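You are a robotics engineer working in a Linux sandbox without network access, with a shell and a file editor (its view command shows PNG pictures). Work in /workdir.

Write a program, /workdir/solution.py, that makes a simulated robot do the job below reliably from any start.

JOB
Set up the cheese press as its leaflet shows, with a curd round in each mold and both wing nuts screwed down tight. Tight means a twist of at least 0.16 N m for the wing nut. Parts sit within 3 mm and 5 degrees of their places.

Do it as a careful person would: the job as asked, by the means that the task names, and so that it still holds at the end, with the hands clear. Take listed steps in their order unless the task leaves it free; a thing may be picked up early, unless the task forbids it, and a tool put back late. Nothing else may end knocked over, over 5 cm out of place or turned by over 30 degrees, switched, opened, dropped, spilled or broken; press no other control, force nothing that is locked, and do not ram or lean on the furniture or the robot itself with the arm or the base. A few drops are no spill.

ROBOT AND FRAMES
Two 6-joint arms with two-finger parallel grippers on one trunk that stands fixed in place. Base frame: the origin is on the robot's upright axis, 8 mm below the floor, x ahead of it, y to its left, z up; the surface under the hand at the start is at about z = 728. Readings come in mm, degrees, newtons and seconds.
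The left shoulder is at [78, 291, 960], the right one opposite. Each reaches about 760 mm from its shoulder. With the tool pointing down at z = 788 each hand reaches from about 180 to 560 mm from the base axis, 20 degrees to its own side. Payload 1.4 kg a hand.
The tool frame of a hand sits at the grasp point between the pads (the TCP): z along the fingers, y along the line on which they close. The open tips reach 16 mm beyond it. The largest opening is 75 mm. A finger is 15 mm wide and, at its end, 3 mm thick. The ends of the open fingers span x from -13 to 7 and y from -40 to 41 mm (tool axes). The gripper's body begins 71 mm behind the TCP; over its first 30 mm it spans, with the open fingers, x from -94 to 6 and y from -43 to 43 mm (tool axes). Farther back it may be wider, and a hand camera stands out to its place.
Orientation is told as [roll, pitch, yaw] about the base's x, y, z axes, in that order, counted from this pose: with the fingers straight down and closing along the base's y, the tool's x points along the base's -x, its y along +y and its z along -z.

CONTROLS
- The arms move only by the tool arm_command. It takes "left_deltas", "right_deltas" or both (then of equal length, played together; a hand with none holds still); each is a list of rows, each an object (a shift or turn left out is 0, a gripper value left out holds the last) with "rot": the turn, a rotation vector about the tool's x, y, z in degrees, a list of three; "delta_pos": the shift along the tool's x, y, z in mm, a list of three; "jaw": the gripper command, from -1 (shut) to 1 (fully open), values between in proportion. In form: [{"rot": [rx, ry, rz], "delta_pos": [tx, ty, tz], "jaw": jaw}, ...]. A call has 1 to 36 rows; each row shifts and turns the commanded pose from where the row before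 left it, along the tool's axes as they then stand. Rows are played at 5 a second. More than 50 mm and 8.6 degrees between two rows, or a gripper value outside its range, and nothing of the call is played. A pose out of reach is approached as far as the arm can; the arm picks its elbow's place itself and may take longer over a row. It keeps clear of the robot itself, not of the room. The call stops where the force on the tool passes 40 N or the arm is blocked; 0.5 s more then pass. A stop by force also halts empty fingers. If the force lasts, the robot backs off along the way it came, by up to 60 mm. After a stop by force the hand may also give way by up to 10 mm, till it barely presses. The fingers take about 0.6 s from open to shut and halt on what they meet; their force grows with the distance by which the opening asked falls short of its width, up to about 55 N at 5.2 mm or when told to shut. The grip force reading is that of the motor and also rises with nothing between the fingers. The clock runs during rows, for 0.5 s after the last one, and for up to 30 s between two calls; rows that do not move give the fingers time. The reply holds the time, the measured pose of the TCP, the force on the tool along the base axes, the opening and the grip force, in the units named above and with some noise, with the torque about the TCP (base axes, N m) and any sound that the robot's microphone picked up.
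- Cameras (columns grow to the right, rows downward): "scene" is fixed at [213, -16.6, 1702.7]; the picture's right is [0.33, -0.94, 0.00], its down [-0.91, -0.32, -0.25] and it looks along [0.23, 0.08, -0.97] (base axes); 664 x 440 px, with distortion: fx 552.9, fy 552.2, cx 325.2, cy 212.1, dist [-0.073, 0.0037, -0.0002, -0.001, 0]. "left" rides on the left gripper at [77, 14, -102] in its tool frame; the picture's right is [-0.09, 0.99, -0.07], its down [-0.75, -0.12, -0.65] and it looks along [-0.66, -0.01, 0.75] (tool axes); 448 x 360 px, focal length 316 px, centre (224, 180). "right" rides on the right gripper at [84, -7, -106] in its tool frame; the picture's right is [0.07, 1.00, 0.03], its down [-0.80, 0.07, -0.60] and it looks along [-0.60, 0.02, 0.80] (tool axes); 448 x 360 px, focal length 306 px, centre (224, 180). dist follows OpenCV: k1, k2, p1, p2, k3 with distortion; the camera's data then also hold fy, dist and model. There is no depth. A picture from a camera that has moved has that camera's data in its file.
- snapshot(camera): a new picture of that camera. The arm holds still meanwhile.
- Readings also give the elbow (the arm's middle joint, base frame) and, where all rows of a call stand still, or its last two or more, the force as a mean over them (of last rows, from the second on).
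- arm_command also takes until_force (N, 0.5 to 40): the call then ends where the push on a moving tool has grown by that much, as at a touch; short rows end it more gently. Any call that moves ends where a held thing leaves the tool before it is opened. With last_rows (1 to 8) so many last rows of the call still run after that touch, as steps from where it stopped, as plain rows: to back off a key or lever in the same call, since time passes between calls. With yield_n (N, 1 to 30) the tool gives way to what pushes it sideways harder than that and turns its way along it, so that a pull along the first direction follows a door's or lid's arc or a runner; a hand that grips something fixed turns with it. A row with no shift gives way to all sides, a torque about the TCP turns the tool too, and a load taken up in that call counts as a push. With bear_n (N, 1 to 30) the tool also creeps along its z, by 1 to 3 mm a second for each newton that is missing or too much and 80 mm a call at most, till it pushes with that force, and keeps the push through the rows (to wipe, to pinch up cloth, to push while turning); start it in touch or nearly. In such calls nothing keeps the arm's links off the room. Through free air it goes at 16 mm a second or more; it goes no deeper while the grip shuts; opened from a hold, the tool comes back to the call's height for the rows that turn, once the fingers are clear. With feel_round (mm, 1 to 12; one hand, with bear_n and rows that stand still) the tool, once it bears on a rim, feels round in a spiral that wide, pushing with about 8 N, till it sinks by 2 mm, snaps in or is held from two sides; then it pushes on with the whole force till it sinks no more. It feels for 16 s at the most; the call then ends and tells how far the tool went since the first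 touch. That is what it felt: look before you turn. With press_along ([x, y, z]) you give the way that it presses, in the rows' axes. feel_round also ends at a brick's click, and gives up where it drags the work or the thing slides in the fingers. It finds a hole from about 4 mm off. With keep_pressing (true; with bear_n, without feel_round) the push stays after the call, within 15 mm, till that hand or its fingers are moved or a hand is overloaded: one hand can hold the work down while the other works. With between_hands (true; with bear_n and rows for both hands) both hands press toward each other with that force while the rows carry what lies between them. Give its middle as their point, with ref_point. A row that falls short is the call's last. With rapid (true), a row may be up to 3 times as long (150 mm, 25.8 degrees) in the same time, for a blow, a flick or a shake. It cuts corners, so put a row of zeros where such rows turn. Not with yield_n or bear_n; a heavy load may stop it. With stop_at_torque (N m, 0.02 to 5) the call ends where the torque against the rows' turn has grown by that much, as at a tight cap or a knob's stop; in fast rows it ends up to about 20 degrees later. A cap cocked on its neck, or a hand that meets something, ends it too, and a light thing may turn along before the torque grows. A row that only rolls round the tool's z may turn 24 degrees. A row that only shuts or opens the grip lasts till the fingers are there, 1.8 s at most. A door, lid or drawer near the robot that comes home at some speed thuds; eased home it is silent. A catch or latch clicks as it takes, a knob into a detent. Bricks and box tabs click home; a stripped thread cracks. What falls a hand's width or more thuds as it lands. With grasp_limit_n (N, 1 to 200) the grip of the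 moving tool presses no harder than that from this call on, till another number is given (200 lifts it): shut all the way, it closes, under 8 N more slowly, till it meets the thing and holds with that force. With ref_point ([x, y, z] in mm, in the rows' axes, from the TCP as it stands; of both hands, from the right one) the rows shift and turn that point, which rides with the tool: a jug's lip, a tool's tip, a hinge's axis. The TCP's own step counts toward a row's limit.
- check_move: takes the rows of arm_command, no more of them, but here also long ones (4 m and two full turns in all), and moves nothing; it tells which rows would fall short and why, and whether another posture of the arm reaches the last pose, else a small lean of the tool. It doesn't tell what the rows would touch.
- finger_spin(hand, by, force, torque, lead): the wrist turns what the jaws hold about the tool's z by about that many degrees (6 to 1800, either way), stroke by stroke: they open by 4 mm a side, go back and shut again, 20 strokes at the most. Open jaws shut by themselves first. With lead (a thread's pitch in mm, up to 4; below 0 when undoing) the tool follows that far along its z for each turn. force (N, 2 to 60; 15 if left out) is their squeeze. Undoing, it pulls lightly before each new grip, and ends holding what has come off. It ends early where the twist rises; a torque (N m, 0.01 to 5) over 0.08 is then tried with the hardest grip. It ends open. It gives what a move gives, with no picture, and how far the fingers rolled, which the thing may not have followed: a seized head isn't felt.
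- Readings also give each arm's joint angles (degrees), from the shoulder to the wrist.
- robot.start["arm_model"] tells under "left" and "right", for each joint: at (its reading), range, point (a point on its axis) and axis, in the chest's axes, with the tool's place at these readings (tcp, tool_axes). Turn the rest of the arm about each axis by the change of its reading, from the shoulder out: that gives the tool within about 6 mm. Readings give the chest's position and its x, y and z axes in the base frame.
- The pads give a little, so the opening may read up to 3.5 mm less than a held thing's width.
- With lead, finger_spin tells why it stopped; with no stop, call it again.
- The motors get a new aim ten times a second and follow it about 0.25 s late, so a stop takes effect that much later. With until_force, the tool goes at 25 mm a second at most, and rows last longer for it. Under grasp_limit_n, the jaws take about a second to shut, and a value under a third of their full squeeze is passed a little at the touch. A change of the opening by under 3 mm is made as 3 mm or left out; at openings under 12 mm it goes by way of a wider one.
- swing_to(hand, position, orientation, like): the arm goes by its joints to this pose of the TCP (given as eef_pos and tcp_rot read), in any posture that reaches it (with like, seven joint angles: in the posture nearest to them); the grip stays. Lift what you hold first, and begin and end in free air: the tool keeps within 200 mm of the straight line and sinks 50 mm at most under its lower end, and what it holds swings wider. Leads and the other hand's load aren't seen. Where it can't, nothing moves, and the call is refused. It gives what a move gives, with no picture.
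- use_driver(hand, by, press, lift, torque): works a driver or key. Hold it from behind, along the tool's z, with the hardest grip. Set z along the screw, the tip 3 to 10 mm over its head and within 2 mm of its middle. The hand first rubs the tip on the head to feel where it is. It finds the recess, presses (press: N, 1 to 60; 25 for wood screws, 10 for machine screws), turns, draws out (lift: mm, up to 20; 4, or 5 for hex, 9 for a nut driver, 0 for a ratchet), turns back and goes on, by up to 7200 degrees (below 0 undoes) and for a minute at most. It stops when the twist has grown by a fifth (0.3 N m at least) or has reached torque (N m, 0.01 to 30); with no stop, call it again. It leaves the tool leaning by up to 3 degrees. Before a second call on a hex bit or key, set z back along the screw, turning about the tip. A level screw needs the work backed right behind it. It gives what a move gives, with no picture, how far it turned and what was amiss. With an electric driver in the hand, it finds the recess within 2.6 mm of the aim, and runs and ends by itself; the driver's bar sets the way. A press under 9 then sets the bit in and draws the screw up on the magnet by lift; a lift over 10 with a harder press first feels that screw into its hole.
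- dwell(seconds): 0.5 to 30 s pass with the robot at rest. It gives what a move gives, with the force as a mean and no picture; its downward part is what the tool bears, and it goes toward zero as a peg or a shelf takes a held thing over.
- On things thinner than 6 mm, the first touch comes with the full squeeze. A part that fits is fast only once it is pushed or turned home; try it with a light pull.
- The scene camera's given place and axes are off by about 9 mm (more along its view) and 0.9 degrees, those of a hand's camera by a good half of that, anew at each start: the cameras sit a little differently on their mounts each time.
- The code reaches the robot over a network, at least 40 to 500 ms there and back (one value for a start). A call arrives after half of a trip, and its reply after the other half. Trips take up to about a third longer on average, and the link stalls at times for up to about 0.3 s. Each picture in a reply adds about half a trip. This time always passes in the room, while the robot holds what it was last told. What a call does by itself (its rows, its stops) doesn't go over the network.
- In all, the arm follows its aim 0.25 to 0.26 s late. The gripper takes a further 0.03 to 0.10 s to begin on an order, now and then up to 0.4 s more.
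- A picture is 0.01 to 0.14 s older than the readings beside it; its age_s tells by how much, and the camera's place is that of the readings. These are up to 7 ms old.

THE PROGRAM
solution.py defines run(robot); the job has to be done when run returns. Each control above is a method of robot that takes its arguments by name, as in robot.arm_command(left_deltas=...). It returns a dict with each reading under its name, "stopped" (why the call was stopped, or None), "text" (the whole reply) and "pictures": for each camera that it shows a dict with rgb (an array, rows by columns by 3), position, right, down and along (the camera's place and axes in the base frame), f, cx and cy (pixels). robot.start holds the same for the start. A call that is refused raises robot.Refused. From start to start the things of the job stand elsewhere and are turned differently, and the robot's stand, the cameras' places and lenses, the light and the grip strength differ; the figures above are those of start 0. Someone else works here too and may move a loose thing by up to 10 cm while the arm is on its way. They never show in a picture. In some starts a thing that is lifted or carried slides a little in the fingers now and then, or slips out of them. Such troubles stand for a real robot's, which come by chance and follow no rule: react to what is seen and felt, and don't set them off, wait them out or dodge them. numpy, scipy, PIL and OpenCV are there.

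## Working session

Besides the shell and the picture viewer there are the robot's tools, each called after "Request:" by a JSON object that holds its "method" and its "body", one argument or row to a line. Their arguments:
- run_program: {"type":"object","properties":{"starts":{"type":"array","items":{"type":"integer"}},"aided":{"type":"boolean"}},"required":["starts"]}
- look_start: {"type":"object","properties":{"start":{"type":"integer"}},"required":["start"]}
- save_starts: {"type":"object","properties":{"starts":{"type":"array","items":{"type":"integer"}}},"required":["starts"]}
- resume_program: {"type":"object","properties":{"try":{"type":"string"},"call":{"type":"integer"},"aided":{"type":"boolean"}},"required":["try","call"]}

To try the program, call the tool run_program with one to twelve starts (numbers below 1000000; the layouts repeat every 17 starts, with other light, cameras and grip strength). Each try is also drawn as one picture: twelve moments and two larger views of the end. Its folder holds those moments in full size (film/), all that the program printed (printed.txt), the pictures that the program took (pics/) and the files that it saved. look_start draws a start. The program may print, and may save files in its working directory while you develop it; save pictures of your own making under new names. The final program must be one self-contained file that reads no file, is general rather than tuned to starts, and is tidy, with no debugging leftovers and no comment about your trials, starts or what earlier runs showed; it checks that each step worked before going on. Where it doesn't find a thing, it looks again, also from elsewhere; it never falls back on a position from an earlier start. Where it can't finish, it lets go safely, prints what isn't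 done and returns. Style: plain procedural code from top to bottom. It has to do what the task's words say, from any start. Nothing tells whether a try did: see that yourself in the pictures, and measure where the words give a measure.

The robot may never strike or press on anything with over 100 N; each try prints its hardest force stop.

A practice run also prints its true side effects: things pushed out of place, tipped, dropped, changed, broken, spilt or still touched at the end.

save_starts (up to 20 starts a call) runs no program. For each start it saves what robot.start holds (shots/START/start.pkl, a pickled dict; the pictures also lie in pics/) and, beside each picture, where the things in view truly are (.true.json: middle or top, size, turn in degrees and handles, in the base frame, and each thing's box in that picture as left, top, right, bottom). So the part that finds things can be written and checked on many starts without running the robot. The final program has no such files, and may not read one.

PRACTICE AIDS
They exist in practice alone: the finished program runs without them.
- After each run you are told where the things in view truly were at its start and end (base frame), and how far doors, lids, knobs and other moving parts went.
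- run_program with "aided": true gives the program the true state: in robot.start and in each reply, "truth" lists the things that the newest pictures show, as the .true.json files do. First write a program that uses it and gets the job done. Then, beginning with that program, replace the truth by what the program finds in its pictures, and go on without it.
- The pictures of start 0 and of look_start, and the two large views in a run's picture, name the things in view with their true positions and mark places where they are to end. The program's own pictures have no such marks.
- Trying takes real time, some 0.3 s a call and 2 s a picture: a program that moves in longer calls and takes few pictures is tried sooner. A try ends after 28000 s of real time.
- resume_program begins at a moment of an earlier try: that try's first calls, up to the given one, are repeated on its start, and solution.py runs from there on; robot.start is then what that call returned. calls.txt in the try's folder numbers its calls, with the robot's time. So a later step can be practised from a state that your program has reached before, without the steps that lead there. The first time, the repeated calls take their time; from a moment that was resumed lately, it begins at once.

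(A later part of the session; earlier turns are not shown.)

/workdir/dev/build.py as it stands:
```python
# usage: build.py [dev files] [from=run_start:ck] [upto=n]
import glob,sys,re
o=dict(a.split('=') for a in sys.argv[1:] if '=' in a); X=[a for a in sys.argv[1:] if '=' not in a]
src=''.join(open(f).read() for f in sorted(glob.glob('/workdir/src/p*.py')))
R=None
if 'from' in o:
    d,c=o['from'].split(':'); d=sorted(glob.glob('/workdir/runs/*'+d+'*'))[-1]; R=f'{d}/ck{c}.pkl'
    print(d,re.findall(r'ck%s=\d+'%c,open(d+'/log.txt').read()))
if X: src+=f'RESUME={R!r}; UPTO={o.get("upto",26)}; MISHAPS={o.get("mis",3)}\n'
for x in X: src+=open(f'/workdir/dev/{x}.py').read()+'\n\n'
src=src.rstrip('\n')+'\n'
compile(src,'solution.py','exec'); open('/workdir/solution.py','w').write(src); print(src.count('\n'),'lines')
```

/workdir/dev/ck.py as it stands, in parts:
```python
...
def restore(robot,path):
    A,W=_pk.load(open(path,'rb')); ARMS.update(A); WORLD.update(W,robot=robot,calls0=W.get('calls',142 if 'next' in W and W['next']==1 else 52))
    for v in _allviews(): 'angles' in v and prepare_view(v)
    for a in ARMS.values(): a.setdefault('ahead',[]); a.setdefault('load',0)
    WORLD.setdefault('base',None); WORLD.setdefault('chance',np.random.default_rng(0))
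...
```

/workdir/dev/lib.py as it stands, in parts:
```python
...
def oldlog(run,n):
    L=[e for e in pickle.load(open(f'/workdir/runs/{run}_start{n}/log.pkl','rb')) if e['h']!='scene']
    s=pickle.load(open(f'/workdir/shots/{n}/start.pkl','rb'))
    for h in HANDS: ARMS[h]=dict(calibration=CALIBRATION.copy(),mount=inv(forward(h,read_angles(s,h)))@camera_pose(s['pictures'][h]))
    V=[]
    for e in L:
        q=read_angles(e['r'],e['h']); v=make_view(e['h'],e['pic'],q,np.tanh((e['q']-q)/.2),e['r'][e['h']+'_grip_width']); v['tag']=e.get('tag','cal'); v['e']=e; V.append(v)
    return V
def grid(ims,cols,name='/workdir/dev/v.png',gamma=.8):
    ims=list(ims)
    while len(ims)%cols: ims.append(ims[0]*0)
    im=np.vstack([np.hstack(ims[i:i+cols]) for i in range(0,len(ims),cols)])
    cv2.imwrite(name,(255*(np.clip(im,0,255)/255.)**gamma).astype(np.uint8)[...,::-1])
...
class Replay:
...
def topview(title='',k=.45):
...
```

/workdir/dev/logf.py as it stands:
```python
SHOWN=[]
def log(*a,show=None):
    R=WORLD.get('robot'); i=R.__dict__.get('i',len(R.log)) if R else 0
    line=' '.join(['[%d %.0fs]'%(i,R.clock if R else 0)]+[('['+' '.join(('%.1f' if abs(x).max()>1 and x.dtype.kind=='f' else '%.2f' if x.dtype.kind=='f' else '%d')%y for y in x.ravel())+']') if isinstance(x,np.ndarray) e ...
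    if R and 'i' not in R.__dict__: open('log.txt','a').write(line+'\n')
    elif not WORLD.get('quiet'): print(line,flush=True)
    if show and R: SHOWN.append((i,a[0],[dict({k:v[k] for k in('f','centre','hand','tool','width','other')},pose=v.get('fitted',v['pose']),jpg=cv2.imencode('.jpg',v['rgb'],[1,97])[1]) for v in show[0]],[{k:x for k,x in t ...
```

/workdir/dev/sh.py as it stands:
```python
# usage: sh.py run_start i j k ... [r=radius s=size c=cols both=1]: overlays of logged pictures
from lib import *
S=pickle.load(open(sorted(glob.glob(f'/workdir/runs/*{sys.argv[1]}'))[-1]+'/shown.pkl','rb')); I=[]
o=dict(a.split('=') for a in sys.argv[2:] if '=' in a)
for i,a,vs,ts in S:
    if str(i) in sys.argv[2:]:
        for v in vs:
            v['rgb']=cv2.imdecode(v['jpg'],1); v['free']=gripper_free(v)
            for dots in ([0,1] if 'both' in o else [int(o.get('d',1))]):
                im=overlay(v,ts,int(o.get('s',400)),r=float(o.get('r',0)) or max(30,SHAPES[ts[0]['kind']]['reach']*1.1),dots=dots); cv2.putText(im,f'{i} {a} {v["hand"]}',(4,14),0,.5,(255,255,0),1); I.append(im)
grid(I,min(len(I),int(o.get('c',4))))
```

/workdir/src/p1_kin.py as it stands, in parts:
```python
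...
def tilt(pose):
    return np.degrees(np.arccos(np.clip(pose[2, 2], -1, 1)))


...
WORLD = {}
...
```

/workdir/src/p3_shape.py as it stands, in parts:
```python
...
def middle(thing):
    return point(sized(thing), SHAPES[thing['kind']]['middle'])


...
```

View /workdir/dev/v.png

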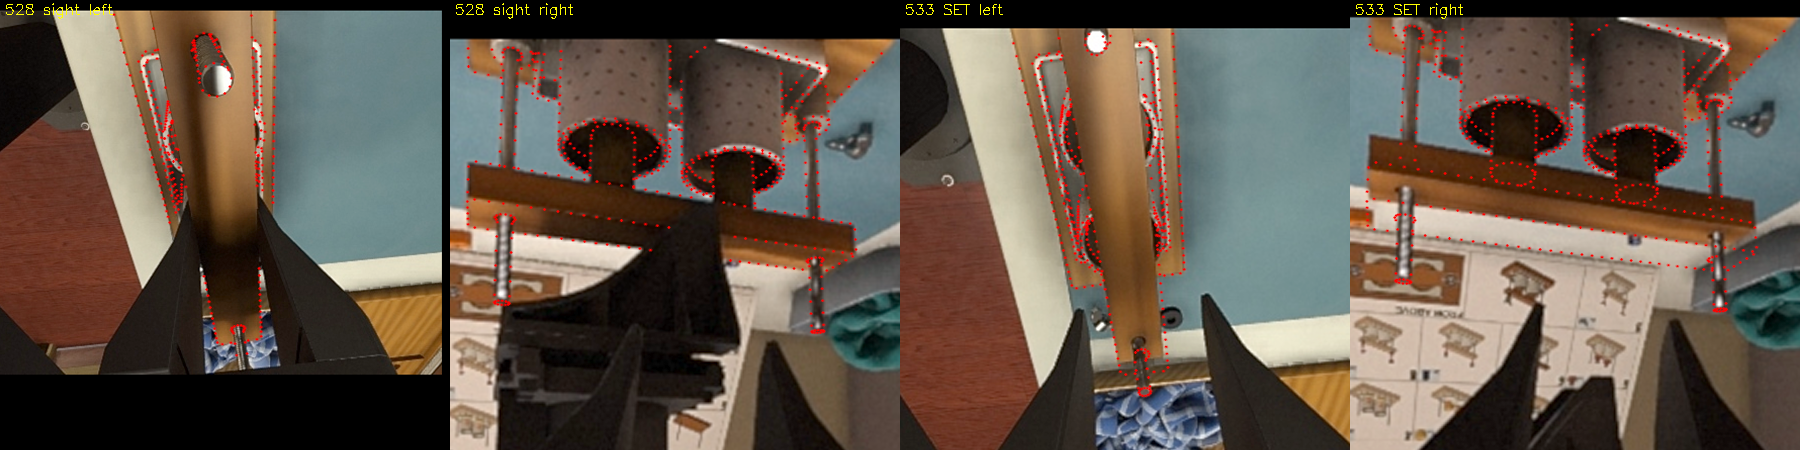

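```bash
cd /workdir; sed -n '/STEP 14/,$p' runs/024_start110/log.txt | grep -v -E ' (ck[0-9]|direct|lower|sight) ?' | awk '!/twist/ || $6>0.15' | cut -c1-170; cd dev; python sh.py 024_start107 786 788 871 873 886 s=380 c=5; python - <<'E'
from lib import *
R=Replay('024_start110')
for n,k,o in R.log[-40:]:
    if n=='snapshot': print([t for t in o.get('truth') or [] if t['name']=='wing nut'])
E
```

```text
[594 882s] STEP 14 ('washer', -84.4)
[594 882s] take washer [291.2 -199.4 734.2] tilt 1 right 10 -4.4 [0.01 0.02 -1.00] 
[597 890s] still washer [0.03 0.83 -0.68] [0.73 0.75 0.73 0.69 0.68 0.72 0.69] 58
[599 892s] still washer [0.13 0.46 -0.46] [0.76 0.73 0.67 0.68 0.74 0.71 0.67] 58
[600 894s] at [1.6 -0.2 -1.1]
[601 896s] closed washer 23.40 24.46
[604 899s] grip washer [-0.78 0.07 0.41] [-0.0 -1.2 0.0] [0.59] [39]
[604 899s] goal right -2.2 [375.1 -90.7 887.5]
[611 912s] thread [0.7 -1.7 9.8]
[616 918s] thread [-0.4 2.3 7.8]
[621 924s] thread [-1.0 2.2 8.3]
[626 930s] thread [-1.8 0.9 7.7]
[631 936s] thread [-1.6 -0.7 9.3]
[636 942s] thread [-0.4 2.5 5.2]
[640 946s] thread [-0.7 -0.3 -6.2]
[647 954s] SET washer -84.40 [-0.50 -0.26 -0.97] 0.34 [0.65 0.39] [52 51] 0.70
[647 954s] STEP 15 ('nut', 84.4)
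[647 954s] take nut [291.0 117.1 738.5] tilt 89 right 51 -4.1 [-0.00 0.07 -1.00] 
[650 964s] still nut [0.7 -0.9 -1.5] [0.46 0.54 0.51 0.51 0.55 0.51 0.38] 71
[652 966s] still nut [-0.39 0.53 0.58] [0.56 0.46 0.52 0.53 0.51 0.42 0.39] 85
[655 970s] at [-1.1 -0.3 -2.5]
[656 972s] closed nut 14.80 10.70
[664 988s] take nut [292.1 117.3 738.3] tilt 90 right 52 -3.7 [0.13 0.25 -0.96] 
[666 992s] still nut [-0.91 0.93 0.36] [0.48 0.46 0.47 0.49] 89
[668 994s] still nut [1.0 -0.9 0.1] [0.48 0.46 0.47 0.45 0.54] 90
[669 996s] at [0.71 0.03 -0.47]
[670 997s] closed nut 14.80 10.70
[678 1013s] take nut [292.7 116.7 738.5] tilt 89 right 47 -6.1 [0.43 0.49 -0.76] 
[680 1022s] still nut [1.1 -0.5 0.9] [0.48 0.49 0.47 0.48] 70
[682 1024s] still nut [-1.0 0.3 -0.1] [0.48 0.47 0.47 0.48 0.50] 84
[683 1026s] at [-1.5 0.1 -0.2]
[684 1028s] closed nut 14.00 10.70
[687 1031s] grip nut [0.1 1.6 -0.5] [0.8 2.7 3.1] [0.43] [60]
[689 1035s] grip nut [0.2 1.9 0.2] [-2.5 1.0 -1.8] [0.48] [58]
[691 1039s] still nut [-0.34 0.60 -0.75] [0.46 0.41] 58
[693 1041s] still nut [0.44 0.34 -0.06] [0.42 0.41 0.36] 51
[694 1043s] at [0.51 -0.67 0.86]
[695 1044s] closed nut 38.50 40.77
[700 1050s] grip nut [-1.8 -2.3 3.1] [4.1 -6.2 0.3] [0.55 0.33] [78 56]
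[701 1053s] goal left -2.8 [374.1 81.7 902.0]
[709 1072s] turn [0.24 0.84 -0.78] [-5.4 2.9 0.5] [-0.02 0.01 0.09]
[710 1076s] turn [0.60 -0.96 -0.57] [4.5 -2.7 4.3] [0.02 0.05 0.07]
[711 1080s] turn [-0.3 -1.9 -0.6] [3.9 -3.4 5.1] [0.06 0.02 0.05]
[714 1081s] catch [0.7 -2.3 -1.2]
[721 1098s] turn [0.7 1.0 -2.4] [-5.8 4.0 -0.4] [-0.02 -0.01 0.07]
[722 1102s] turn [-0.2 -3.5 -1.7] [3.4 -3.5 3.6] [0.04 0.01 0.05]
[723 1106s] turn [-3.7 -4.8 -2.1] [3.5 -4.0 4.1] [-0.03 -0.01 0.09]
[726 1107s] catch [-0.9 -4.8 -1.6]
[733 1124s] turn [1.0 -0.3 -1.6] [-6.4 3.1 0.5] [0.02 0.04 0.03]
[734 1128s] turn [-0.1 -3.0 -1.6] [3.5 -3.7 3.7] [0.01 0.00 0.02]
[735 1130s] MISHAP the nut slipped out of the fingers
[788 1216s] review [0.40 0.40 -0.11] 0.65
[798 1242s] SET spring 84.40 [-0.0 1.3 1.0] 0.90 [0.44 0.63 0.56 0.52] [23 23 23 23] 0.29
[798 1242s] SET spring -84.40 [1.1 -1.3 0.5] 1.60 [0.59 0.58 0.37 0.49] [23 14 11 22] 0.27
[798 1242s] SET washer 84.40 [-0.86 -0.20 -0.61] 0.12 [0.46 0.35 0.38 0.31] [51 50 37 48] 0.75
[798 1242s] SET washer -84.40 [-0.26 0.22 -0.75] 0.70 [0.37 0.06 0.36 0.34] [50 5 26 50] 0.77
[798 1242s] SET nut 84.40 [-0.8 1.7 -1.1] 1.14 [0.19 0.02 0.02 0.04] [90 93 21 88] 0.50
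[798 1242s] SET nut -84.40 [-0.7 0.3 -2.3] 0.35 [0.03 0.00 0.14 0.15] [82 0 54 82] 0.54
[798 1242s] STEP 16 ('nut', 84.4)
[798 1242s] take nut [301.3 -255.2 740.7] tilt 1 right 31 -8.3 [0.01 0.02 -1.00] 
[800 1260s] still nut [-0.62 0.52 0.22] [0.48 0.55 0.50 0.52 0.56 0.39 0.41] 97
[802 1262s] still nut [-0.12 0.14 0.10] [0.55 0.50 0.52 0.54 0.38 0.42 0.44] 94
[803 1264s] at [0.9 1.4 0.6]
[804 1266s] closed nut 15.80 15.80
[807 1269s] grip nut [0.18 -0.06 -0.03] [-0.07 0.64 -0.26] [0.56] [68]
[807 1269s] spots nut -4 [300.0 180.0]
[809 1280s] grip nut [0.87 0.30 0.10] [-1.0 1.9 -0.3] [0.60] [63]
[819 1291s] moved nut [3.4 -4.3 2.7] [-0.26 0.75 -0.11] [0.53 0.00] [78 0]
[819 1291s] take nut [303.5 175.7 743.2] tilt 1 left 10 -4.2 [-0.01 -0.00 -1.00] 
[822 1304s] still nut [-2.0 0.7 -0.3] [0.51 0.00 0.30] 97
[828 1322s] take nut [300.7 174.9 739.5] tilt 1 left 10 -4.2 [0.00 0.03 -1.00] 
[830 1329s] still nut [-0.14 -0.47 -0.27] [0.51 0.53 0.54 0.49] 91
[832 1331s] still nut [0.38 -0.62 -0.25] [0.50 0.53 0.53 0.51 0.53] 89
[833 1332s] at [-0.68 0.44 0.81]
[834 1334s] closed nut 40.00 40.77
[837 1337s] grip nut [-0.76 -0.06 -0.08] [-0.1 0.9 -1.1] [0.52] [78]
[837 1337s] goal left -1.6 [374.3 80.7 902.9]
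[845 1356s] turn [0.2 -0.4 -3.0] [-5.2 4.2 -1.7] [0.10 -0.09 0.13]
[846 1360s] turn [-0.1 -1.1 -2.5] [4.7 -2.7 3.3] [0.01 0.02 0.07]
[847 1364s] turn [-0.1 -1.5 -2.9] [3.1 -1.7 3.1] [-0.03 -0.05 0.07]
[850 1365s] catch [0.8 -0.7 -3.9]
[855 1370s] SET nut 84.40 [0.84 -0.79 -0.23] 1.52 [0.61 0.27] [87 94] 0.73
[855 1370s] STEP 17 ('nut', 84.4)
[858 1379s] stroke 235 241 [84.3 -0.3 168.2] 0.51 0.63
[871 1407s] stroke 235 236 [83.8 -0.1 168.0] 0.54 0.56
[883 1433s] stroke 235 235 [84.1 -0.4 166.8] 0.57 0.52
[895 1458s] stroke 235 234 [84.2 -0.3 166.3] 0.54 0.50
[906 1483s] stroke 235 235 [84.1 -0.5 165.6] 0.57 0.52
[918 1508s] stroke 235 235 [84.0 -0.5 164.9] 0.56 0.52
[929 1533s] stroke 235 236 [83.7 -0.5 164.1] 0.55 0.51
[945 1564s] stroke 235 235 [84.6 -0.4 163.2] 0.57 0.52
[962 1596s] stroke 235 235 [84.3 -0.4 163.0] 0.55 0.60
[981 1630s] stroke 235 234 [84.4 -0.6 162.5] 0.53 0.56
[984 1635s] twist 216 162.40 0.26 [-4.3 3.0 -2.9] [0.5 -0.4 1.1] 39.60
[985 1637s] twist 210 162.38 0.32 [-5.4 2.2 -3.4] [0.3 -0.3 1.2] 39.60
[986 1638s] twist 204 162.36 0.33 [-1.9 2.3 -1.1] [1.3 1.1 1.2] 39.60
[987 1640s] twist 198 162.34 0.40 [-5.0 2.7 -3.9] [0.8 0.7 1.1] 39.60
[990 1644s] STEP 18 ('nut', -84.4)
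[990 1644s] take nut [514.0 192.7 738.7] tilt 89 left 52 -3.7 [0.26 -0.12 -0.96] 
[992 1647s] still nut [0.59 -0.56 0.63] [0.47 0.48 0.48 0.48 0.53 0.51 0.48] 70
[994 1650s] still nut [-0.42 0.29 0.09] [0.48 0.46 0.49 0.50 0.51 0.50 0.55] 67
[995 1651s] at [-1.4 -0.0 -0.3]
[996 1653s] closed nut 12.60 10.70
[999 1657s] grip nut [-2.0 0.8 0.1] [0.9 3.6 3.5] [0.46] [66]
[1002 1667s] grip nut [-0.01 -0.54 0.05] [-0.4 1.8 -0.0] [0.59] [64]
[1004 1671s] still nut [-0.1 -0.8 -1.1] [0.59 0.46] 44
[1006 1673s] still nut [-0.11 0.29 -0.82] [0.61 0.45 0.44] 47
[1008 1676s] at [0.1 -1.3 -0.7]
[1009 1678s] closed nut 40.00 40.77
[1014 1684s] grip nut [1.1 0.7 0.6] [-1.1 1.6 0.5] [0.47 0.34] [80 69]
[1015 1690s] goal right -1.7 [374.8 -89.9 903.4]
[1023 1711s] turn [-1.6 -0.3 -3.7] [-5.2 -2.9 -0.7] [0.00 0.00 0.09]
[1024 1715s] turn [-1.0 0.2 -3.6] [-0.70 0.20 0.20] [0.20 0.00 0.08]
[1025 1719s] turn [-0.6 -1.0 -4.0] [5.4 3.0 2.0] [0.07 0.07 0.08]
[1028 1720s] catch [0.4 0.0 -3.7]
[1033 1724s] SET nut -84.40 [0.23 0.35 0.40] 2.37 [0.55 0.39] [92 94] 0.62
[1033 1724s] STEP 19 ('nut', -84.4)
[1036 1734s] stroke 285 137 [-85.0 -0.2 168.7] 0.43 0.65
[1047 1760s] stroke 285 283 [-84.8 -0.0 167.2] 0.46 0.66
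[1058 1785s] stroke 285 285 [-84.3 0.2 166.3] 0.43 0.70
[1071 1812s] stroke 285 285 [-84.5 -0.1 166.3] 0.48 0.71
[1083 1838s] stroke 285 284 [-84.2 -0.2 165.5] 0.45 0.67
[1095 1864s] stroke 285 285 [-84.7 -0.3 165.4] 0.46 0.70
[1107 1890s] stroke 285 284 [-84.4 -0.4 164.5] 0.51 0.73
[1119 1917s] stroke 285 285 [-84.4 -0.7 163.7] 0.47 0.67
[1137 1950s] stroke 285 286 [-84.3 -0.6 163.2] 0.45 0.71
[1155 1984s] stroke 285 284 [-84.3 -0.9 162.8] 0.49 0.68
[1166 2004s] twist 122 162.44 0.28 [4.9 2.5 1.5] [0.39 0.67 0.34] 39.60
[1167 2006s] twist 116 162.42 0.35 [4.6 2.0 0.3] [0.92 0.46 0.33] 39.60
[1168 2007s] twist 110 162.40 0.35 [4.2 1.8 1.3] [0.94 0.57 0.12] 39.60
[1169 2009s] twist 105 162.38 0.58 [5.8 0.7 -0.8] [4.4 -0.7 0.2] 39.60
[{'name': 'wing nut', 'centre': [386.0, -100.0, 909.0], 'size': [41.0, 17.0, 21.0], 'yaw': 13.0, 'tilt': 0, 'foot_top_z': [899.0, 920.0]}, {'name': 'wing nut', 'centre': [393.0, 73.0, 909.0], 'size': [41.0, 17.0, 21.0], 'yaw': -71.0, 'tilt': 0, 'foot_top_z': [899.0, 919.0]}]
```

View /workdir/dev/v.png

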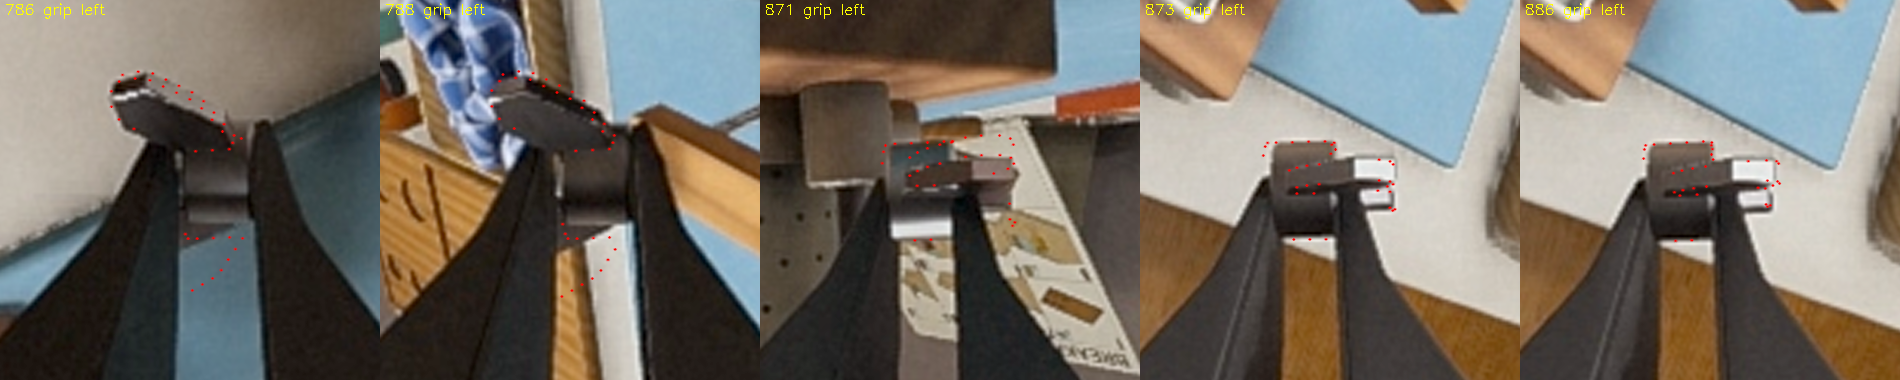

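```bash
cd /workdir/dev; cat > pic.py <<'E'
# pic.py run idx...: raw pictures of calls
from lib import *
R=Replay(sys.argv[1]); k=0; I=[]; o=dict(a.split('=') for a in sys.argv[2:] if '=' in a)
for i,(n,a,r) in enumerate(R.log):
    for c in ([] if isinstance(r,str) else r['pictures']):
        if str(i+1) in sys.argv[2:]:
            im=cv2.imread(R.pics[k])[...,::-1]
            if 'z' in o: im=cv2.resize(im[90:290,124:324],None,fx=2,fy=2,interpolation=cv2.INTER_CUBIC)
            im=im.copy(); cv2.putText(im,f'{i+1} {c}',(4,14),0,.5,(255,255,0),1); I.append(im)
        k+=1
grid(I,min(len(I),int(o.get('c',4))))
E
python pic.py 024_start107 790 795 875 878 z=1; cp v.png v1.png; python sh.py 024_start110 700 705 714 726 s=380 c=4 r=35; awk '{i=substr($1,2)+0} i>=700 && i<=735' ../runs/024_start110/log.txt | cut -c1-200;  python - <<'E'
from lib import *
R=Replay('024_start110')
for i,(n,k,o) in enumerate(R.log):
    if n=='snapshot' and 700<i<735: print(i+1,[(t['name'][:6],t['centre'],t['yaw'],t['tilt']) for t in o.get('truth') or [] if t['name'] in('wing nut','press base') and t['centre'][2]>800])
E
```

```text
[700 1050s] grip nut [-1.8 -2.3 3.1] [4.1 -6.2 0.3] [0.55 0.33] [78 56]
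[701 1053s] goal left -2.8 [374.1 81.7 902.0]
[705 1063s] sight base [-0.50 -0.66 0.52] [0.75 0.47] nut [0.20 -0.80 0.09] [-2.2 0.2 0.4] [0.54 0.26] [78 66]
[706 1066s] lower [0.3 -2.6 -0.4] [-0.50 -0.31 0.21] lead [-0.2 1.8 0.3] [0.0 0.3 1.6]
[708 1068s] lower [0.4 1.0 2.4] [-0.03 -0.23 0.11] lead [-0.5 1.2 0.3] [5.5 -1.8 3.0]
[709 1072s] turn [0.24 0.84 -0.78] [-5.4 2.9 0.5] [-0.02 0.01 0.09]
[710 1076s] turn [0.60 -0.96 -0.57] [4.5 -2.7 4.3] [0.02 0.05 0.07]
[711 1080s] turn [-0.3 -1.9 -0.6] [3.9 -3.4 5.1] [0.06 0.02 0.05]
[714 1081s] sight base [0.50 -0.48 0.40] [0.86 0.55] nut [-0.25 -0.24 -0.28] [0.39 0.79 0.75] [0.50 0.25] [77 66]
[714 1081s] catch [0.7 -2.3 -1.2]
[718 1090s] sight base [-0.43 0.02 0.49] [0.81 0.41] nut [0.67 0.59 -0.80] [0.7 -1.2 -0.3] [0.53 0.29] [79 72]
[720 1094s] lower [-0.44 0.77 -0.03] [-0.29 0.00 -0.03] lead [-0.22 0.75 0.30] [0.4 0.4 2.9]
[721 1098s] turn [0.7 1.0 -2.4] [-5.8 4.0 -0.4] [-0.02 -0.01 0.07]
[722 1102s] turn [-0.2 -3.5 -1.7] [3.4 -3.5 3.6] [0.04 0.01 0.05]
[723 1106s] turn [-3.7 -4.8 -2.1] [3.5 -4.0 4.1] [-0.03 -0.01 0.09]
[726 1107s] sight base [0.80 0.45 -0.58] [0.84 0.57] nut [-0.6 2.2 0.2] [4.3 0.5 -0.3] [0.48 0.27] [76 61]
[726 1107s] catch [-0.9 -4.8 -1.6]
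[730 1116s] sight base [-0.77 -0.29 0.12] [0.69 0.45] nut [0.37 0.19 -0.05] [0.45 -0.82 0.38] [0.47 0.30] [78 67]
[732 1120s] lower [-0.9 -0.7 2.0] [-0.38 -0.18 -0.20] lead [0.3 1.2 0.3] [-0.3 0.4 2.4]
[733 1124s] turn [1.0 -0.3 -1.6] [-6.4 3.1 0.5] [0.02 0.04 0.03]
[734 1128s] turn [-0.1 -3.0 -1.6] [3.5 -3.7 3.7] [0.01 0.00 0.02]
[735 1130s] MISHAP the nut slipped out of the fingers
704 [('press ', [385.0, -13.0, 820.0], -91.0, 0), ('wing n', [387.0, 74.0, 941.0], -34.0, 10)]
705 [('press ', [385.0, -13.0, 820.0], -91.0, 0), ('wing n', [387.0, 74.0, 941.0], -34.0, 10)]
713 [('press ', [385.0, -13.0, 820.0], -91.0, 0), ('wing n', [390.0, 74.0, 917.0], 175.0, 9)]
714 [('press ', [385.0, -13.0, 820.0], -91.0, 0), ('wing n', [390.0, 74.0, 917.0], 175.0, 9)]
717 [('press ', [385.0, -13.0, 820.0], -91.0, 0), ('wing n', [386.0, 73.0, 927.0], -36.0, 10)]
718 [('press ', [385.0, -13.0, 820.0], -91.0, 0), ('wing n', [386.0, 73.0, 927.0], -36.0, 10)]
725 [('press ', [385.0, -13.0, 820.0], -91.0, 0), ('wing n', [392.0, 71.0, 918.0], 175.0, 13)]
726 [('press ', [385.0, -13.0, 820.0], -91.0, 0), ('wing n', [392.0, 71.0, 918.0], 175.0, 13)]
729 [('press ', [385.0, -13.0, 820.0], -91.0, 0), ('wing n', [386.0, 75.0, 930.0], -35.0, 13)]
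730 [('press ', [385.0, -13.0, 820.0], -91.0, 0), ('wing n', [386.0, 75.0, 930.0], -35.0, 13)]
```

View /workdir/dev/v1.png

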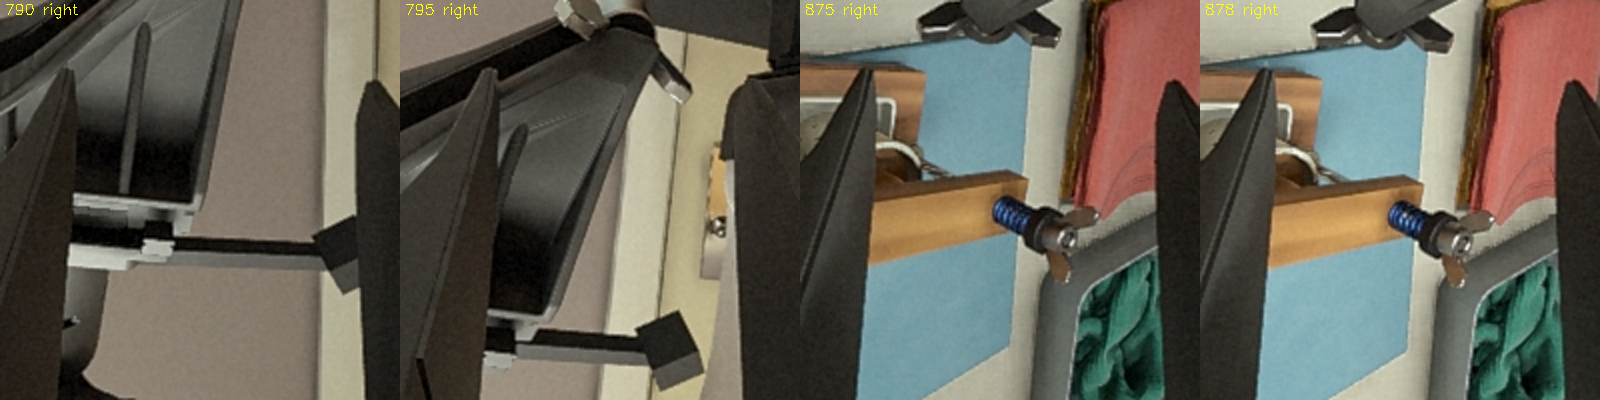

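View /workdir/dev/v.png

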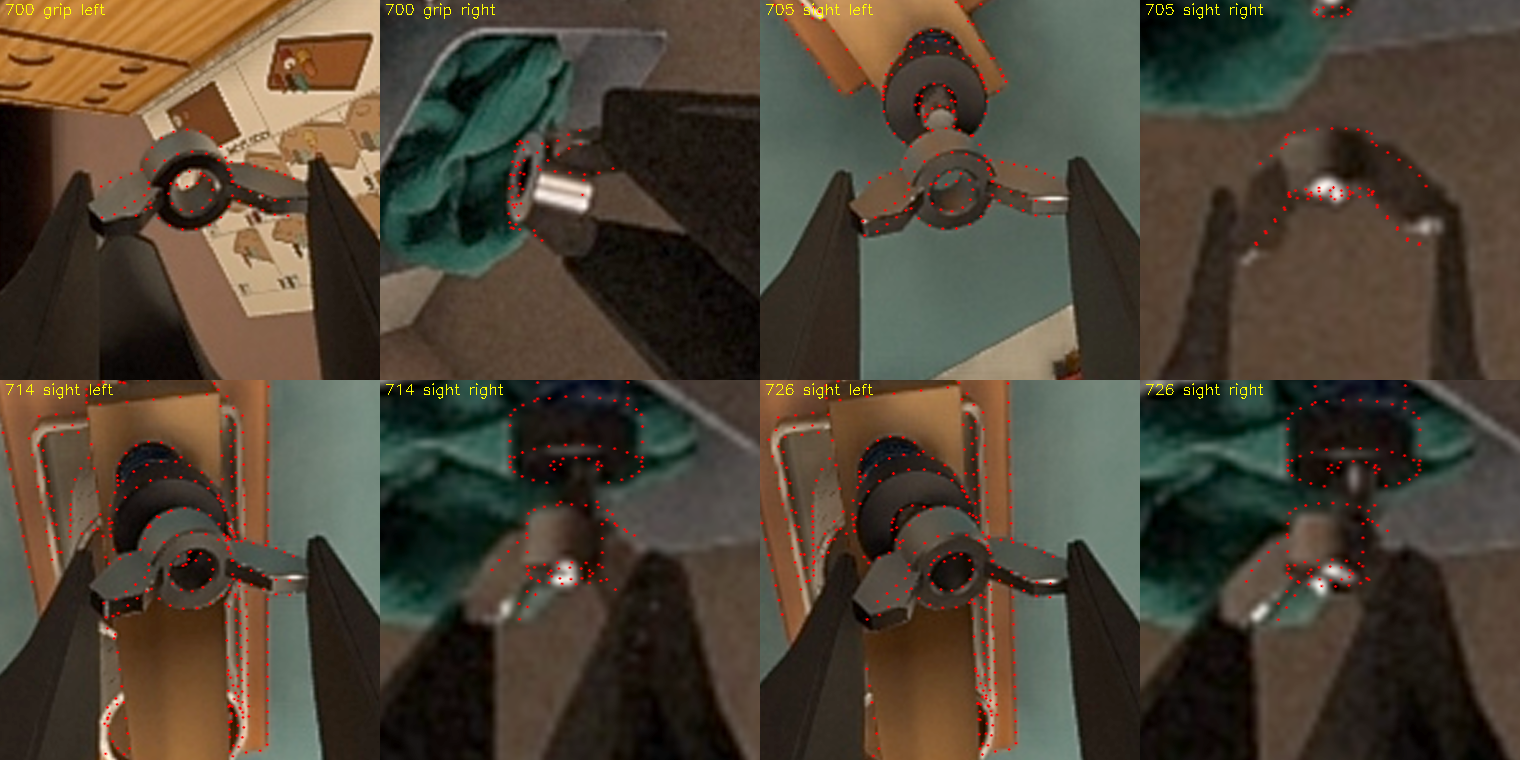

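```bash
cd /workdir/dev && python build.py logf ck x5 rec upto=0
```

```text
2147 lines
```

Request:
{"method": "run_program", "body": {
  "starts": [114,115,116,117,118],
  "aided": true
}}

```text
start 114: the program ran to its end; ended at 123 s after 54 calls; force stops 0; side effects: none; picture: runs/025_start114/film.png
truly, at the start (base frame, mm): press base middle [573.0, -22.0, 822.0], turned -86.0 degrees; drip pan middle [429.0, -71.0, 746.0], turned 92.0 degrees; pressure bar middle [351.0, -19.0, 744.0], turned 82.0 degrees; curd round middle [423.0, 74.0, 754.0], turned -70.0 degrees; cheese mold middle [631.0, 199.0, 764.0], turned -9.0 degrees; wooden follower middle [510.0, 200.0, 756.0], turned 104.0 degrees; blue spring middle [508.0, 101.0, 748.0], turned -165.0 degrees; thick washer middle [466.0, 162.0, 740.0], turned 146.0 degrees; curd round middle [433.0, -239.0, 754.0], turned -68.0 degrees; cheese mold middle [615.0, -206.0, 764.0], turned 37.0 degrees; wooden follower middle [634.0, -303.0, 756.0], turned 65.0 degrees; blue spring middle [381.0, -183.0, 748.0], turned -153.0 degrees; thick washer middle [348.0, -246.0, 740.0], turned 135.0 degrees; wing nut middle [410.0, 164.0, 743.0], turned -19.0 degrees; wing nut middle [391.0, -275.0, 745.0], turned -118.0 degrees; folded red t-shirt middle [422.0, 358.0, 754.0], turned -88.0 degrees
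truly, at the end (base frame, mm): press base middle [573.0, -22.0, 822.0], turned -86.0 degrees; drip pan middle [429.0, -71.0, 746.0], turned 92.0 degrees; pressure bar middle [351.0, -19.0, 744.0], turned 82.0 degrees; curd round middle [423.0, 74.0, 754.0], turned -70.0 degrees; cheese mold middle [631.0, 199.0, 764.0], turned -9.0 degrees; wooden follower middle [510.0, 200.0, 756.0], turned 104.0 degrees; blue spring middle [508.0, 101.0, 748.0], turned -165.0 degrees; thick washer middle [466.0, 162.0, 740.0], turned 146.0 degrees; curd round middle [433.0, -239.0, 754.0], turned -68.0 degrees; cheese mold middle [615.0, -206.0, 764.0], turned 37.0 degrees; wooden follower middle [634.0, -303.0, 756.0], turned 65.0 degrees; blue spring middle [381.0, -183.0, 748.0], turned -153.0 degrees; thick washer middle [348.0, -246.0, 740.0], turned 135.0 degrees; wing nut middle [410.0, 164.0, 743.0], turned -19.0 degrees; wing nut middle [391.0, -275.0, 745.0], turned -118.0 degrees; folded red t-shirt middle [422.0, 358.0, 754.0], turned -88.0 degrees
undone 14 [('pan', 0)]
real 244 s, robot 86 s

start 115: the program ran to its end; ended at 116 s after 54 calls; force stops 0; side effects: none; picture: runs/025_start115/film.png
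truly, at the start (base frame, mm): press base middle [554.0, -36.0, 823.0], turned 4.0 degrees; drip pan middle [366.0, -40.0, 747.0], turned 82.0 degrees; pressure bar middle [266.0, -46.0, 745.0], turned 88.0 degrees; curd round middle [207.0, 155.0, 749.0], turned 163.0 degrees; cheese mold middle [550.0, 125.0, 766.0], turned -99.0 degrees; wooden follower middle [322.0, -201.0, 757.0], turned 147.0 degrees; blue spring middle [352.0, 70.0, 749.0], turned 162.0 degrees; thick washer middle [492.0, 103.0, 740.0], turned -111.0 degrees; curd round middle [341.0, 131.0, 755.0], turned 146.0 degrees; cheese mold middle [538.0, -217.0, 766.0], turned -42.0 degrees; wooden follower middle [424.0, -300.0, 757.0], turned -45.0 degrees; blue spring middle [272.0, -189.0, 749.0], turned -146.0 degrees; thick washer middle [269.0, -241.0, 740.0], turned -9.0 degrees; wing nut middle [280.0, 184.0, 744.0], turned 102.0 degrees; wing nut middle [292.0, -272.0, 746.0], turned 9.0 degrees; blue work board middle [392.0, -49.0, 730.0], turned -92.0 degrees
truly, at the end (base frame, mm): press base middle [554.0, -36.0, 823.0], turned 4.0 degrees; drip pan middle [366.0, -40.0, 747.0], turned 82.0 degrees; pressure bar middle [266.0, -46.0, 745.0], turned 88.0 degrees; curd round middle [207.0, 155.0, 749.0], turned 163.0 degrees; cheese mold middle [550.0, 125.0, 766.0], turned -99.0 degrees; wooden follower middle [322.0, -201.0, 757.0], turned 147.0 degrees; blue spring middle [352.0, 70.0, 749.0], turned 162.0 degrees; thick washer middle [492.0, 103.0, 740.0], turned -111.0 degrees; curd round middle [341.0, 131.0, 755.0], turned 146.0 degrees; cheese mold middle [538.0, -217.0, 766.0], turned -42.0 degrees; wooden follower middle [424.0, -300.0, 757.0], turned -45.0 degrees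; blue spring middle [272.0, -189.0, 749.0], turned -146.0 degrees; thick washer middle [269.0, -241.0, 740.0], turned -9.0 degrees; wing nut middle [280.0, 184.0, 744.0], turned 102.0 degrees; wing nut middle [292.0, -272.0, 746.0], turned 9.0 degrees; folded red t-shirt middle [336.0, 354.0, 755.0], turned -90.0 degrees
undone 14 [('pan', 0)]
real 235 s, robot 83 s

start 116: the program ran to its end; ended at 124 s after 54 calls; force stops 0; side effects: none; picture: runs/025_start116/film.png
truly, at the start (base frame, mm): press base middle [663.0, 50.0, 822.0], turned -21.0 degrees; drip pan middle [488.0, 45.0, 747.0], turned 87.0 degrees; pressure bar middle [410.0, 62.0, 745.0], turned 90.0 degrees; curd round middle [478.0, -107.0, 755.0], turned -79.0 degrees; cheese mold middle [683.0, 268.0, 766.0], turned 93.0 degrees; wooden follower middle [532.0, 270.0, 757.0], turned -32.0 degrees; blue spring middle [359.0, 287.0, 738.0], turned 138.0 degrees; thick washer middle [355.0, 218.0, 730.0], turned 121.0 degrees; curd round middle [670.0, -249.0, 751.0], turned 176.0 degrees; cheese mold middle [612.0, -138.0, 766.0], turned -83.0 degrees; wooden follower middle [545.0, -215.0, 757.0], turned 108.0 degrees; blue spring middle [403.0, -113.0, 749.0], turned 127.0 degrees; thick washer middle [393.0, -162.0, 741.0], turned 109.0 degrees; wing nut middle [449.0, 304.0, 745.0], turned -97.0 degrees; wing nut middle [410.0, -193.0, 747.0], turned -11.0 degrees; door lever middle [48.0, 678.0, 1026.0], turned to -0.0 degrees (shut 0.0, open 40.0)
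truly, at the end (base frame, mm): press base middle [663.0, 50.0, 822.0], turned -21.0 degrees; drip pan middle [488.0, 45.0, 747.0], turned 87.0 degrees; pressure bar middle [410.0, 62.0, 745.0], turned 90.0 degrees; curd round middle [478.0, -107.0, 755.0], turned -79.0 degrees; cheese mold middle [683.0, 268.0, 766.0], turned 93.0 degrees; wooden follower middle [532.0, 270.0, 757.0], turned -32.0 degrees; blue spring middle [359.0, 287.0, 738.0], turned 138.0 degrees; thick washer middle [355.0, 218.0, 730.0], turned 121.0 degrees; curd round middle [670.0, -249.0, 751.0], turned 176.0 degrees; cheese mold middle [612.0, -138.0, 766.0], turned -83.0 degrees; wooden follower middle [545.0, -215.0, 757.0], turned 108.0 degrees; blue spring middle [403.0, -113.0, 749.0], turned 127.0 degrees; thick washer middle [393.0, -162.0, 741.0], turned 109.0 degrees; wing nut middle [449.0, 304.0, 745.0], turned -97.0 degrees; wing nut middle [410.0, -193.0, 747.0], turned -11.0 degrees; pepper shaker middle [313.0, -451.0, 756.0], turned 167.0 degrees
truly, parts that move: door lever turns from 0 (shut) to 40 (open) degrees: -0 at the start, -0 to -0 on the way, -0 at the end
undone 14 [('pan', 0)]
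real 240 s, robot 84 s

start 117: the program ran to its end; ended at 126 s after 54 calls; force stops 0; side effects: none; picture: runs/025_start117/film.png
truly, at the start (base frame, mm): press base middle [519.0, -16.0, 821.0], turned -104.0 degrees; drip pan middle [402.0, 10.0, 748.0], turned 71.0 degrees; pressure bar middle [323.0, 16.0, 746.0], turned 84.0 degrees; curd round middle [445.0, 236.0, 755.0], turned -30.0 degrees; cheese mold middle [618.0, 205.0, 765.0], turned -120.0 degrees; wooden follower middle [533.0, 209.0, 757.0], turned -135.0 degrees; blue spring middle [408.0, 133.0, 749.0], turned -105.0 degrees; thick washer middle [268.0, 100.0, 729.0], turned -15.0 degrees; curd round middle [373.0, -133.0, 755.0], turned 37.0 degrees; cheese mold middle [638.0, -68.0, 759.0], turned 2.0 degrees; wooden follower middle [528.0, -247.0, 757.0], turned -29.0 degrees; blue spring middle [306.0, -145.0, 749.0], turned -92.0 degrees; thick washer middle [332.0, -177.0, 742.0], turned 44.0 degrees; wing nut middle [318.0, 210.0, 745.0], turned -121.0 degrees; wing nut middle [295.0, -204.0, 745.0], turned 30.0 degrees; folded red t-shirt middle [422.0, 410.0, 756.0], turned -95.0 degrees
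truly, at the end (base frame, mm): press base middle [519.0, -16.0, 821.0], turned -104.0 degrees; drip pan middle [402.0, 10.0, 748.0], turned 71.0 degrees; pressure bar middle [323.0, 16.0, 746.0], turned 84.0 degrees; curd round middle [445.0, 236.0, 755.0], turned -30.0 degrees; cheese mold middle [618.0, 205.0, 765.0], turned -120.0 degrees; wooden follower middle [533.0, 209.0, 757.0], turned -135.0 degrees; blue spring middle [408.0, 133.0, 749.0], turned -105.0 degrees; thick washer middle [268.0, 100.0, 729.0], turned -15.0 degrees; curd round middle [373.0, -133.0, 755.0], turned 37.0 degrees; cheese mold middle [638.0, -68.0, 759.0], turned 2.0 degrees; wooden follower middle [528.0, -247.0, 757.0], turned -29.0 degrees; blue spring middle [306.0, -145.0, 749.0], turned -92.0 degrees; thick washer middle [332.0, -177.0, 742.0], turned 44.0 degrees; wing nut middle [318.0, 210.0, 745.0], turned -121.0 degrees; wing nut middle [295.0, -204.0, 745.0], turned 30.0 degrees; napkin middle [317.0, -369.0, 744.0], its own corners [[413.0, -298.0, 752.0], [242.0, -296.0, 729.0], [253.0, -420.0, 729.0], [401.0, -413.0, 743.0]], 25% lying open
undone 14 [('pan', 0)]
real 242 s, robot 87 s

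start 118: the program ran to its end; ended at 123 s after 54 calls; force stops 0; side effects: none; picture: runs/025_start118/film.png
truly, at the start (base frame, mm): press base middle [536.0, 103.0, 824.0], turned -82.0 degrees; drip pan middle [403.0, 121.0, 750.0], turned 86.0 degrees; pressure bar middle [328.0, 103.0, 748.0], turned 85.0 degrees; curd round middle [345.0, 287.0, 757.0], turned -16.0 degrees; cheese mold middle [556.0, 294.0, 768.0], turned -39.0 degrees; wooden follower middle [454.0, 260.0, 759.0], turned -76.0 degrees; blue spring middle [602.0, 201.0, 752.0], turned -82.0 degrees; thick washer middle [464.0, 371.0, 743.0], turned 133.0 degrees; curd round middle [506.0, -170.0, 753.0], turned -73.0 degrees; cheese mold middle [628.0, -94.0, 768.0], turned -36.0 degrees; wooden follower middle [644.0, 137.0, 754.0], turned 119.0 degrees; blue spring middle [347.0, -18.0, 752.0], turned 36.0 degrees; thick washer middle [328.0, -98.0, 743.0], turned 108.0 degrees; wing nut middle [266.0, 233.0, 735.0], turned -50.0 degrees; wing nut middle [359.0, -101.0, 747.0], turned 78.0 degrees; blue work board middle [453.0, 119.0, 733.0], turned -89.0 degrees
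truly, at the end (base frame, mm): press base middle [536.0, 103.0, 824.0], turned -82.0 degrees; drip pan middle [403.0, 121.0, 750.0], turned 86.0 degrees; pressure bar middle [328.0, 103.0, 748.0], turned 85.0 degrees; curd round middle [345.0, 287.0, 757.0], turned -16.0 degrees; cheese mold middle [556.0, 294.0, 768.0], turned -39.0 degrees; wooden follower middle [454.0, 260.0, 759.0], turned -76.0 degrees; blue spring middle [602.0, 201.0, 752.0], turned -82.0 degrees; thick washer middle [464.0, 371.0, 743.0], turned 133.0 degrees; curd round middle [506.0, -170.0, 753.0], turned -73.0 degrees; cheese mold middle [628.0, -94.0, 768.0], turned -36.0 degrees; wooden follower middle [644.0, 137.0, 754.0], turned 119.0 degrees; blue spring middle [347.0, -18.0, 752.0], turned 36.0 degrees; thick washer middle [328.0, -98.0, 743.0], turned 108.0 degrees; wing nut middle [266.0, 233.0, 735.0], turned -50.0 degrees; wing nut middle [359.0, -101.0, 747.0], turned 78.0 degrees; pepper shaker middle [316.0, -417.0, 756.0], turned -158.0 degrees
undone 14 [('pan', 0)]
real 219 s, robot 85 s
```

```bash
cd /workdir/dev; for n in 114 115 116 117 118; do grep stock ../runs/025_start$n/log.txt; cp ../runs/025_start$n/ck0.pkl cache/p$n.pkl; done; cat > t21.py <<'E'
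from lib import *
import warnings; warnings.simplefilter('ignore')
I=[]
for n in sys.argv[1:]:
    restore(None,f'/workdir/dev/cache/p{n}.pkl'); I.append(topview(n,.45)); print(n,[(t['kind'],middle(t).round(),round(tilt(t['pose']))) for t in WORLD['things'] if 8<tilt(t['pose'])<172])
grid(I,4,gamma=1)
E
python t21.py 105 106 108 114 115 116 117 118; (python dry.py 114 115 116 > /tmp/a.txt &  python dry.py 117 118 > /tmp/b.txt; wait); cat /tmp/a.txt /tmp/b.txt
```

```text
[54 123s] stock 1.007 bas64 pan56 bar71 cur71 cur70 mol57 mol55 fol69 fol59 spr60 spr53 was66 was66 nut48 nut45
[54 116s] stock 1.024 bas62 pan58 bar77 cur73 cur62 mol62 mol59 fol72 fol69 spr62 spr60 was71 was69 nut50 nut48
[54 123s] stock 1.000 bas52 pan51 bar70 cur69 cur47 mol58 mol56 fol68 fol66 spr58 spr54 was61 was60 nut44 nut41
[54 126s] stock 0.972 bas63 pan57 bar78 cur73 cur72 mol62 mol55 fol71 fol69 spr66 spr64 was69 was69 nut50 nut49
[54 122s] stock 0.987 bas64 pan58 bar76 cur74 cur63 mol62 mol61 fol74 fol58 spr61 spr53 was70 was56 nut45 nut42
105 [('mold', array([556., 216., 750.]), 16), ('spring', array([182., -25., 726.]), 92), ('nut', array([ 303., -181.,  738.]), 90), ('nut', array([545., 283., 724.]), 97)]
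106 [('mold', array([665., -97., 744.]), 26), ('follower', array([660.,  54., 734.]), 23), ('nut', array([565., 317., 726.]), 94)]
108 [('curd', array([ 218., -181.,  741.]), 22), ('curd', array([626.,  40., 739.]), 90), ('follower', array([227., 142., 740.]), 10), ('nut', array([450.,  24., 737.]), 92)]
114 [('nut', array([406., 151., 740.]), 93)]
115 [('curd', array([205., 158., 745.]), 20), ('nut', array([277., 188., 740.]), 89)]
116 [('curd', array([ 658., -250.,  748.]), 25), ('nut', array([440., 301., 741.]), 97)]
117 [('mold', array([621., -57., 759.]), 17), ('nut', array([294., 214., 746.]), 89), ('nut', array([ 281., -199.,  747.]), 90)]
118 [('curd', array([ 502., -171.,  745.]), 29), ('follower', array([642., 136., 745.]), 19), ('nut', array([ 355., -102.,  739.]), 89), ('nut', array([263., 232., 728.]), 91)]
114
   spots pan -2 [ 480. -204.]
   spots bar -4 [372. 180.]
   spots curd -2 [ 444. -312.]
   nut [ 374.46 -287.05  742.26] tilt 3 right 4 -8.6 [ 0.43 -0.19 -0.88] 
   FAIL ('nut', 84.4) the right arm does not reach ['set_up', 'start_nut', 'let_go', 'slide']
   cpu 16 s, motion 659 s, undone 2
115
   spots pan -2 [408. 192.]
   spots spring -2 [ 420. -204.]
   nut [277.11 187.74 739.67] tilt 89 right 71 -4.9 [-0.03  0.24 -0.97] 
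   nut [ 299.4  -266.76  741.53] tilt 1 right 10 -4.3 [ 0.02  0.02 -1.  ] 
   cpu 33 s, motion 1345 s, undone 0
116
   spots pan -2 [456. 204.]
   spots bar -5 [516. -72.]
   curd [ 658.44 -250.17  747.74] tilt 25 right 146 -16.6 [ 0.51 -0.34 -0.79] AWKWARD
   nut [ 399.27 -193.68  743.81] tilt 1 left 24 -12.4 [ 0.55 -0.1  -0.83] 
   nut [439.56 300.97 740.5 ] tilt 97 left 73 -7.9 [ 0.14  0.13 -0.98] 
   cpu 33 s, motion 1330 s, undone 0
117
   spots pan -2 [ 408. -204.]
   spots bar -2 [468. 168.]
   spots mold -2 [ 444. -132.]
   nut [ 280.64 -199.46  746.57] tilt 90 right 73 -3.2 [-0.07 -0.04 -1.  ] 
   nut [294.25 214.02 745.97] tilt 89 left 52 -3.7 [-0.02 -0.01 -1.  ] 
   cpu 28 s, motion 1363 s, undone 0
118
   spots pan -2 [336. 372.]
   spots bar -2 [348. 180.]
   spots spring -2 [ 444. -108.]
   spots washer -2 [384. 240.]
   nut [ 355.28 -102.2   739.28] tilt 89 right 73 -3.6 [ 0.02 -0.02 -1.  ] 
   spots nut -2 [420. 312.]
   nut [419.83 312.   738.97] tilt 0 left 10 -3.6 [-0.  0. -1.] 
   nut [262.92 231.96 727.63] tilt 91 left 1755 -21.6 [ 0.03  0.07 -1.  ] AWKWARD
   cpu 29 s, motion 1417 s, undone 0
```

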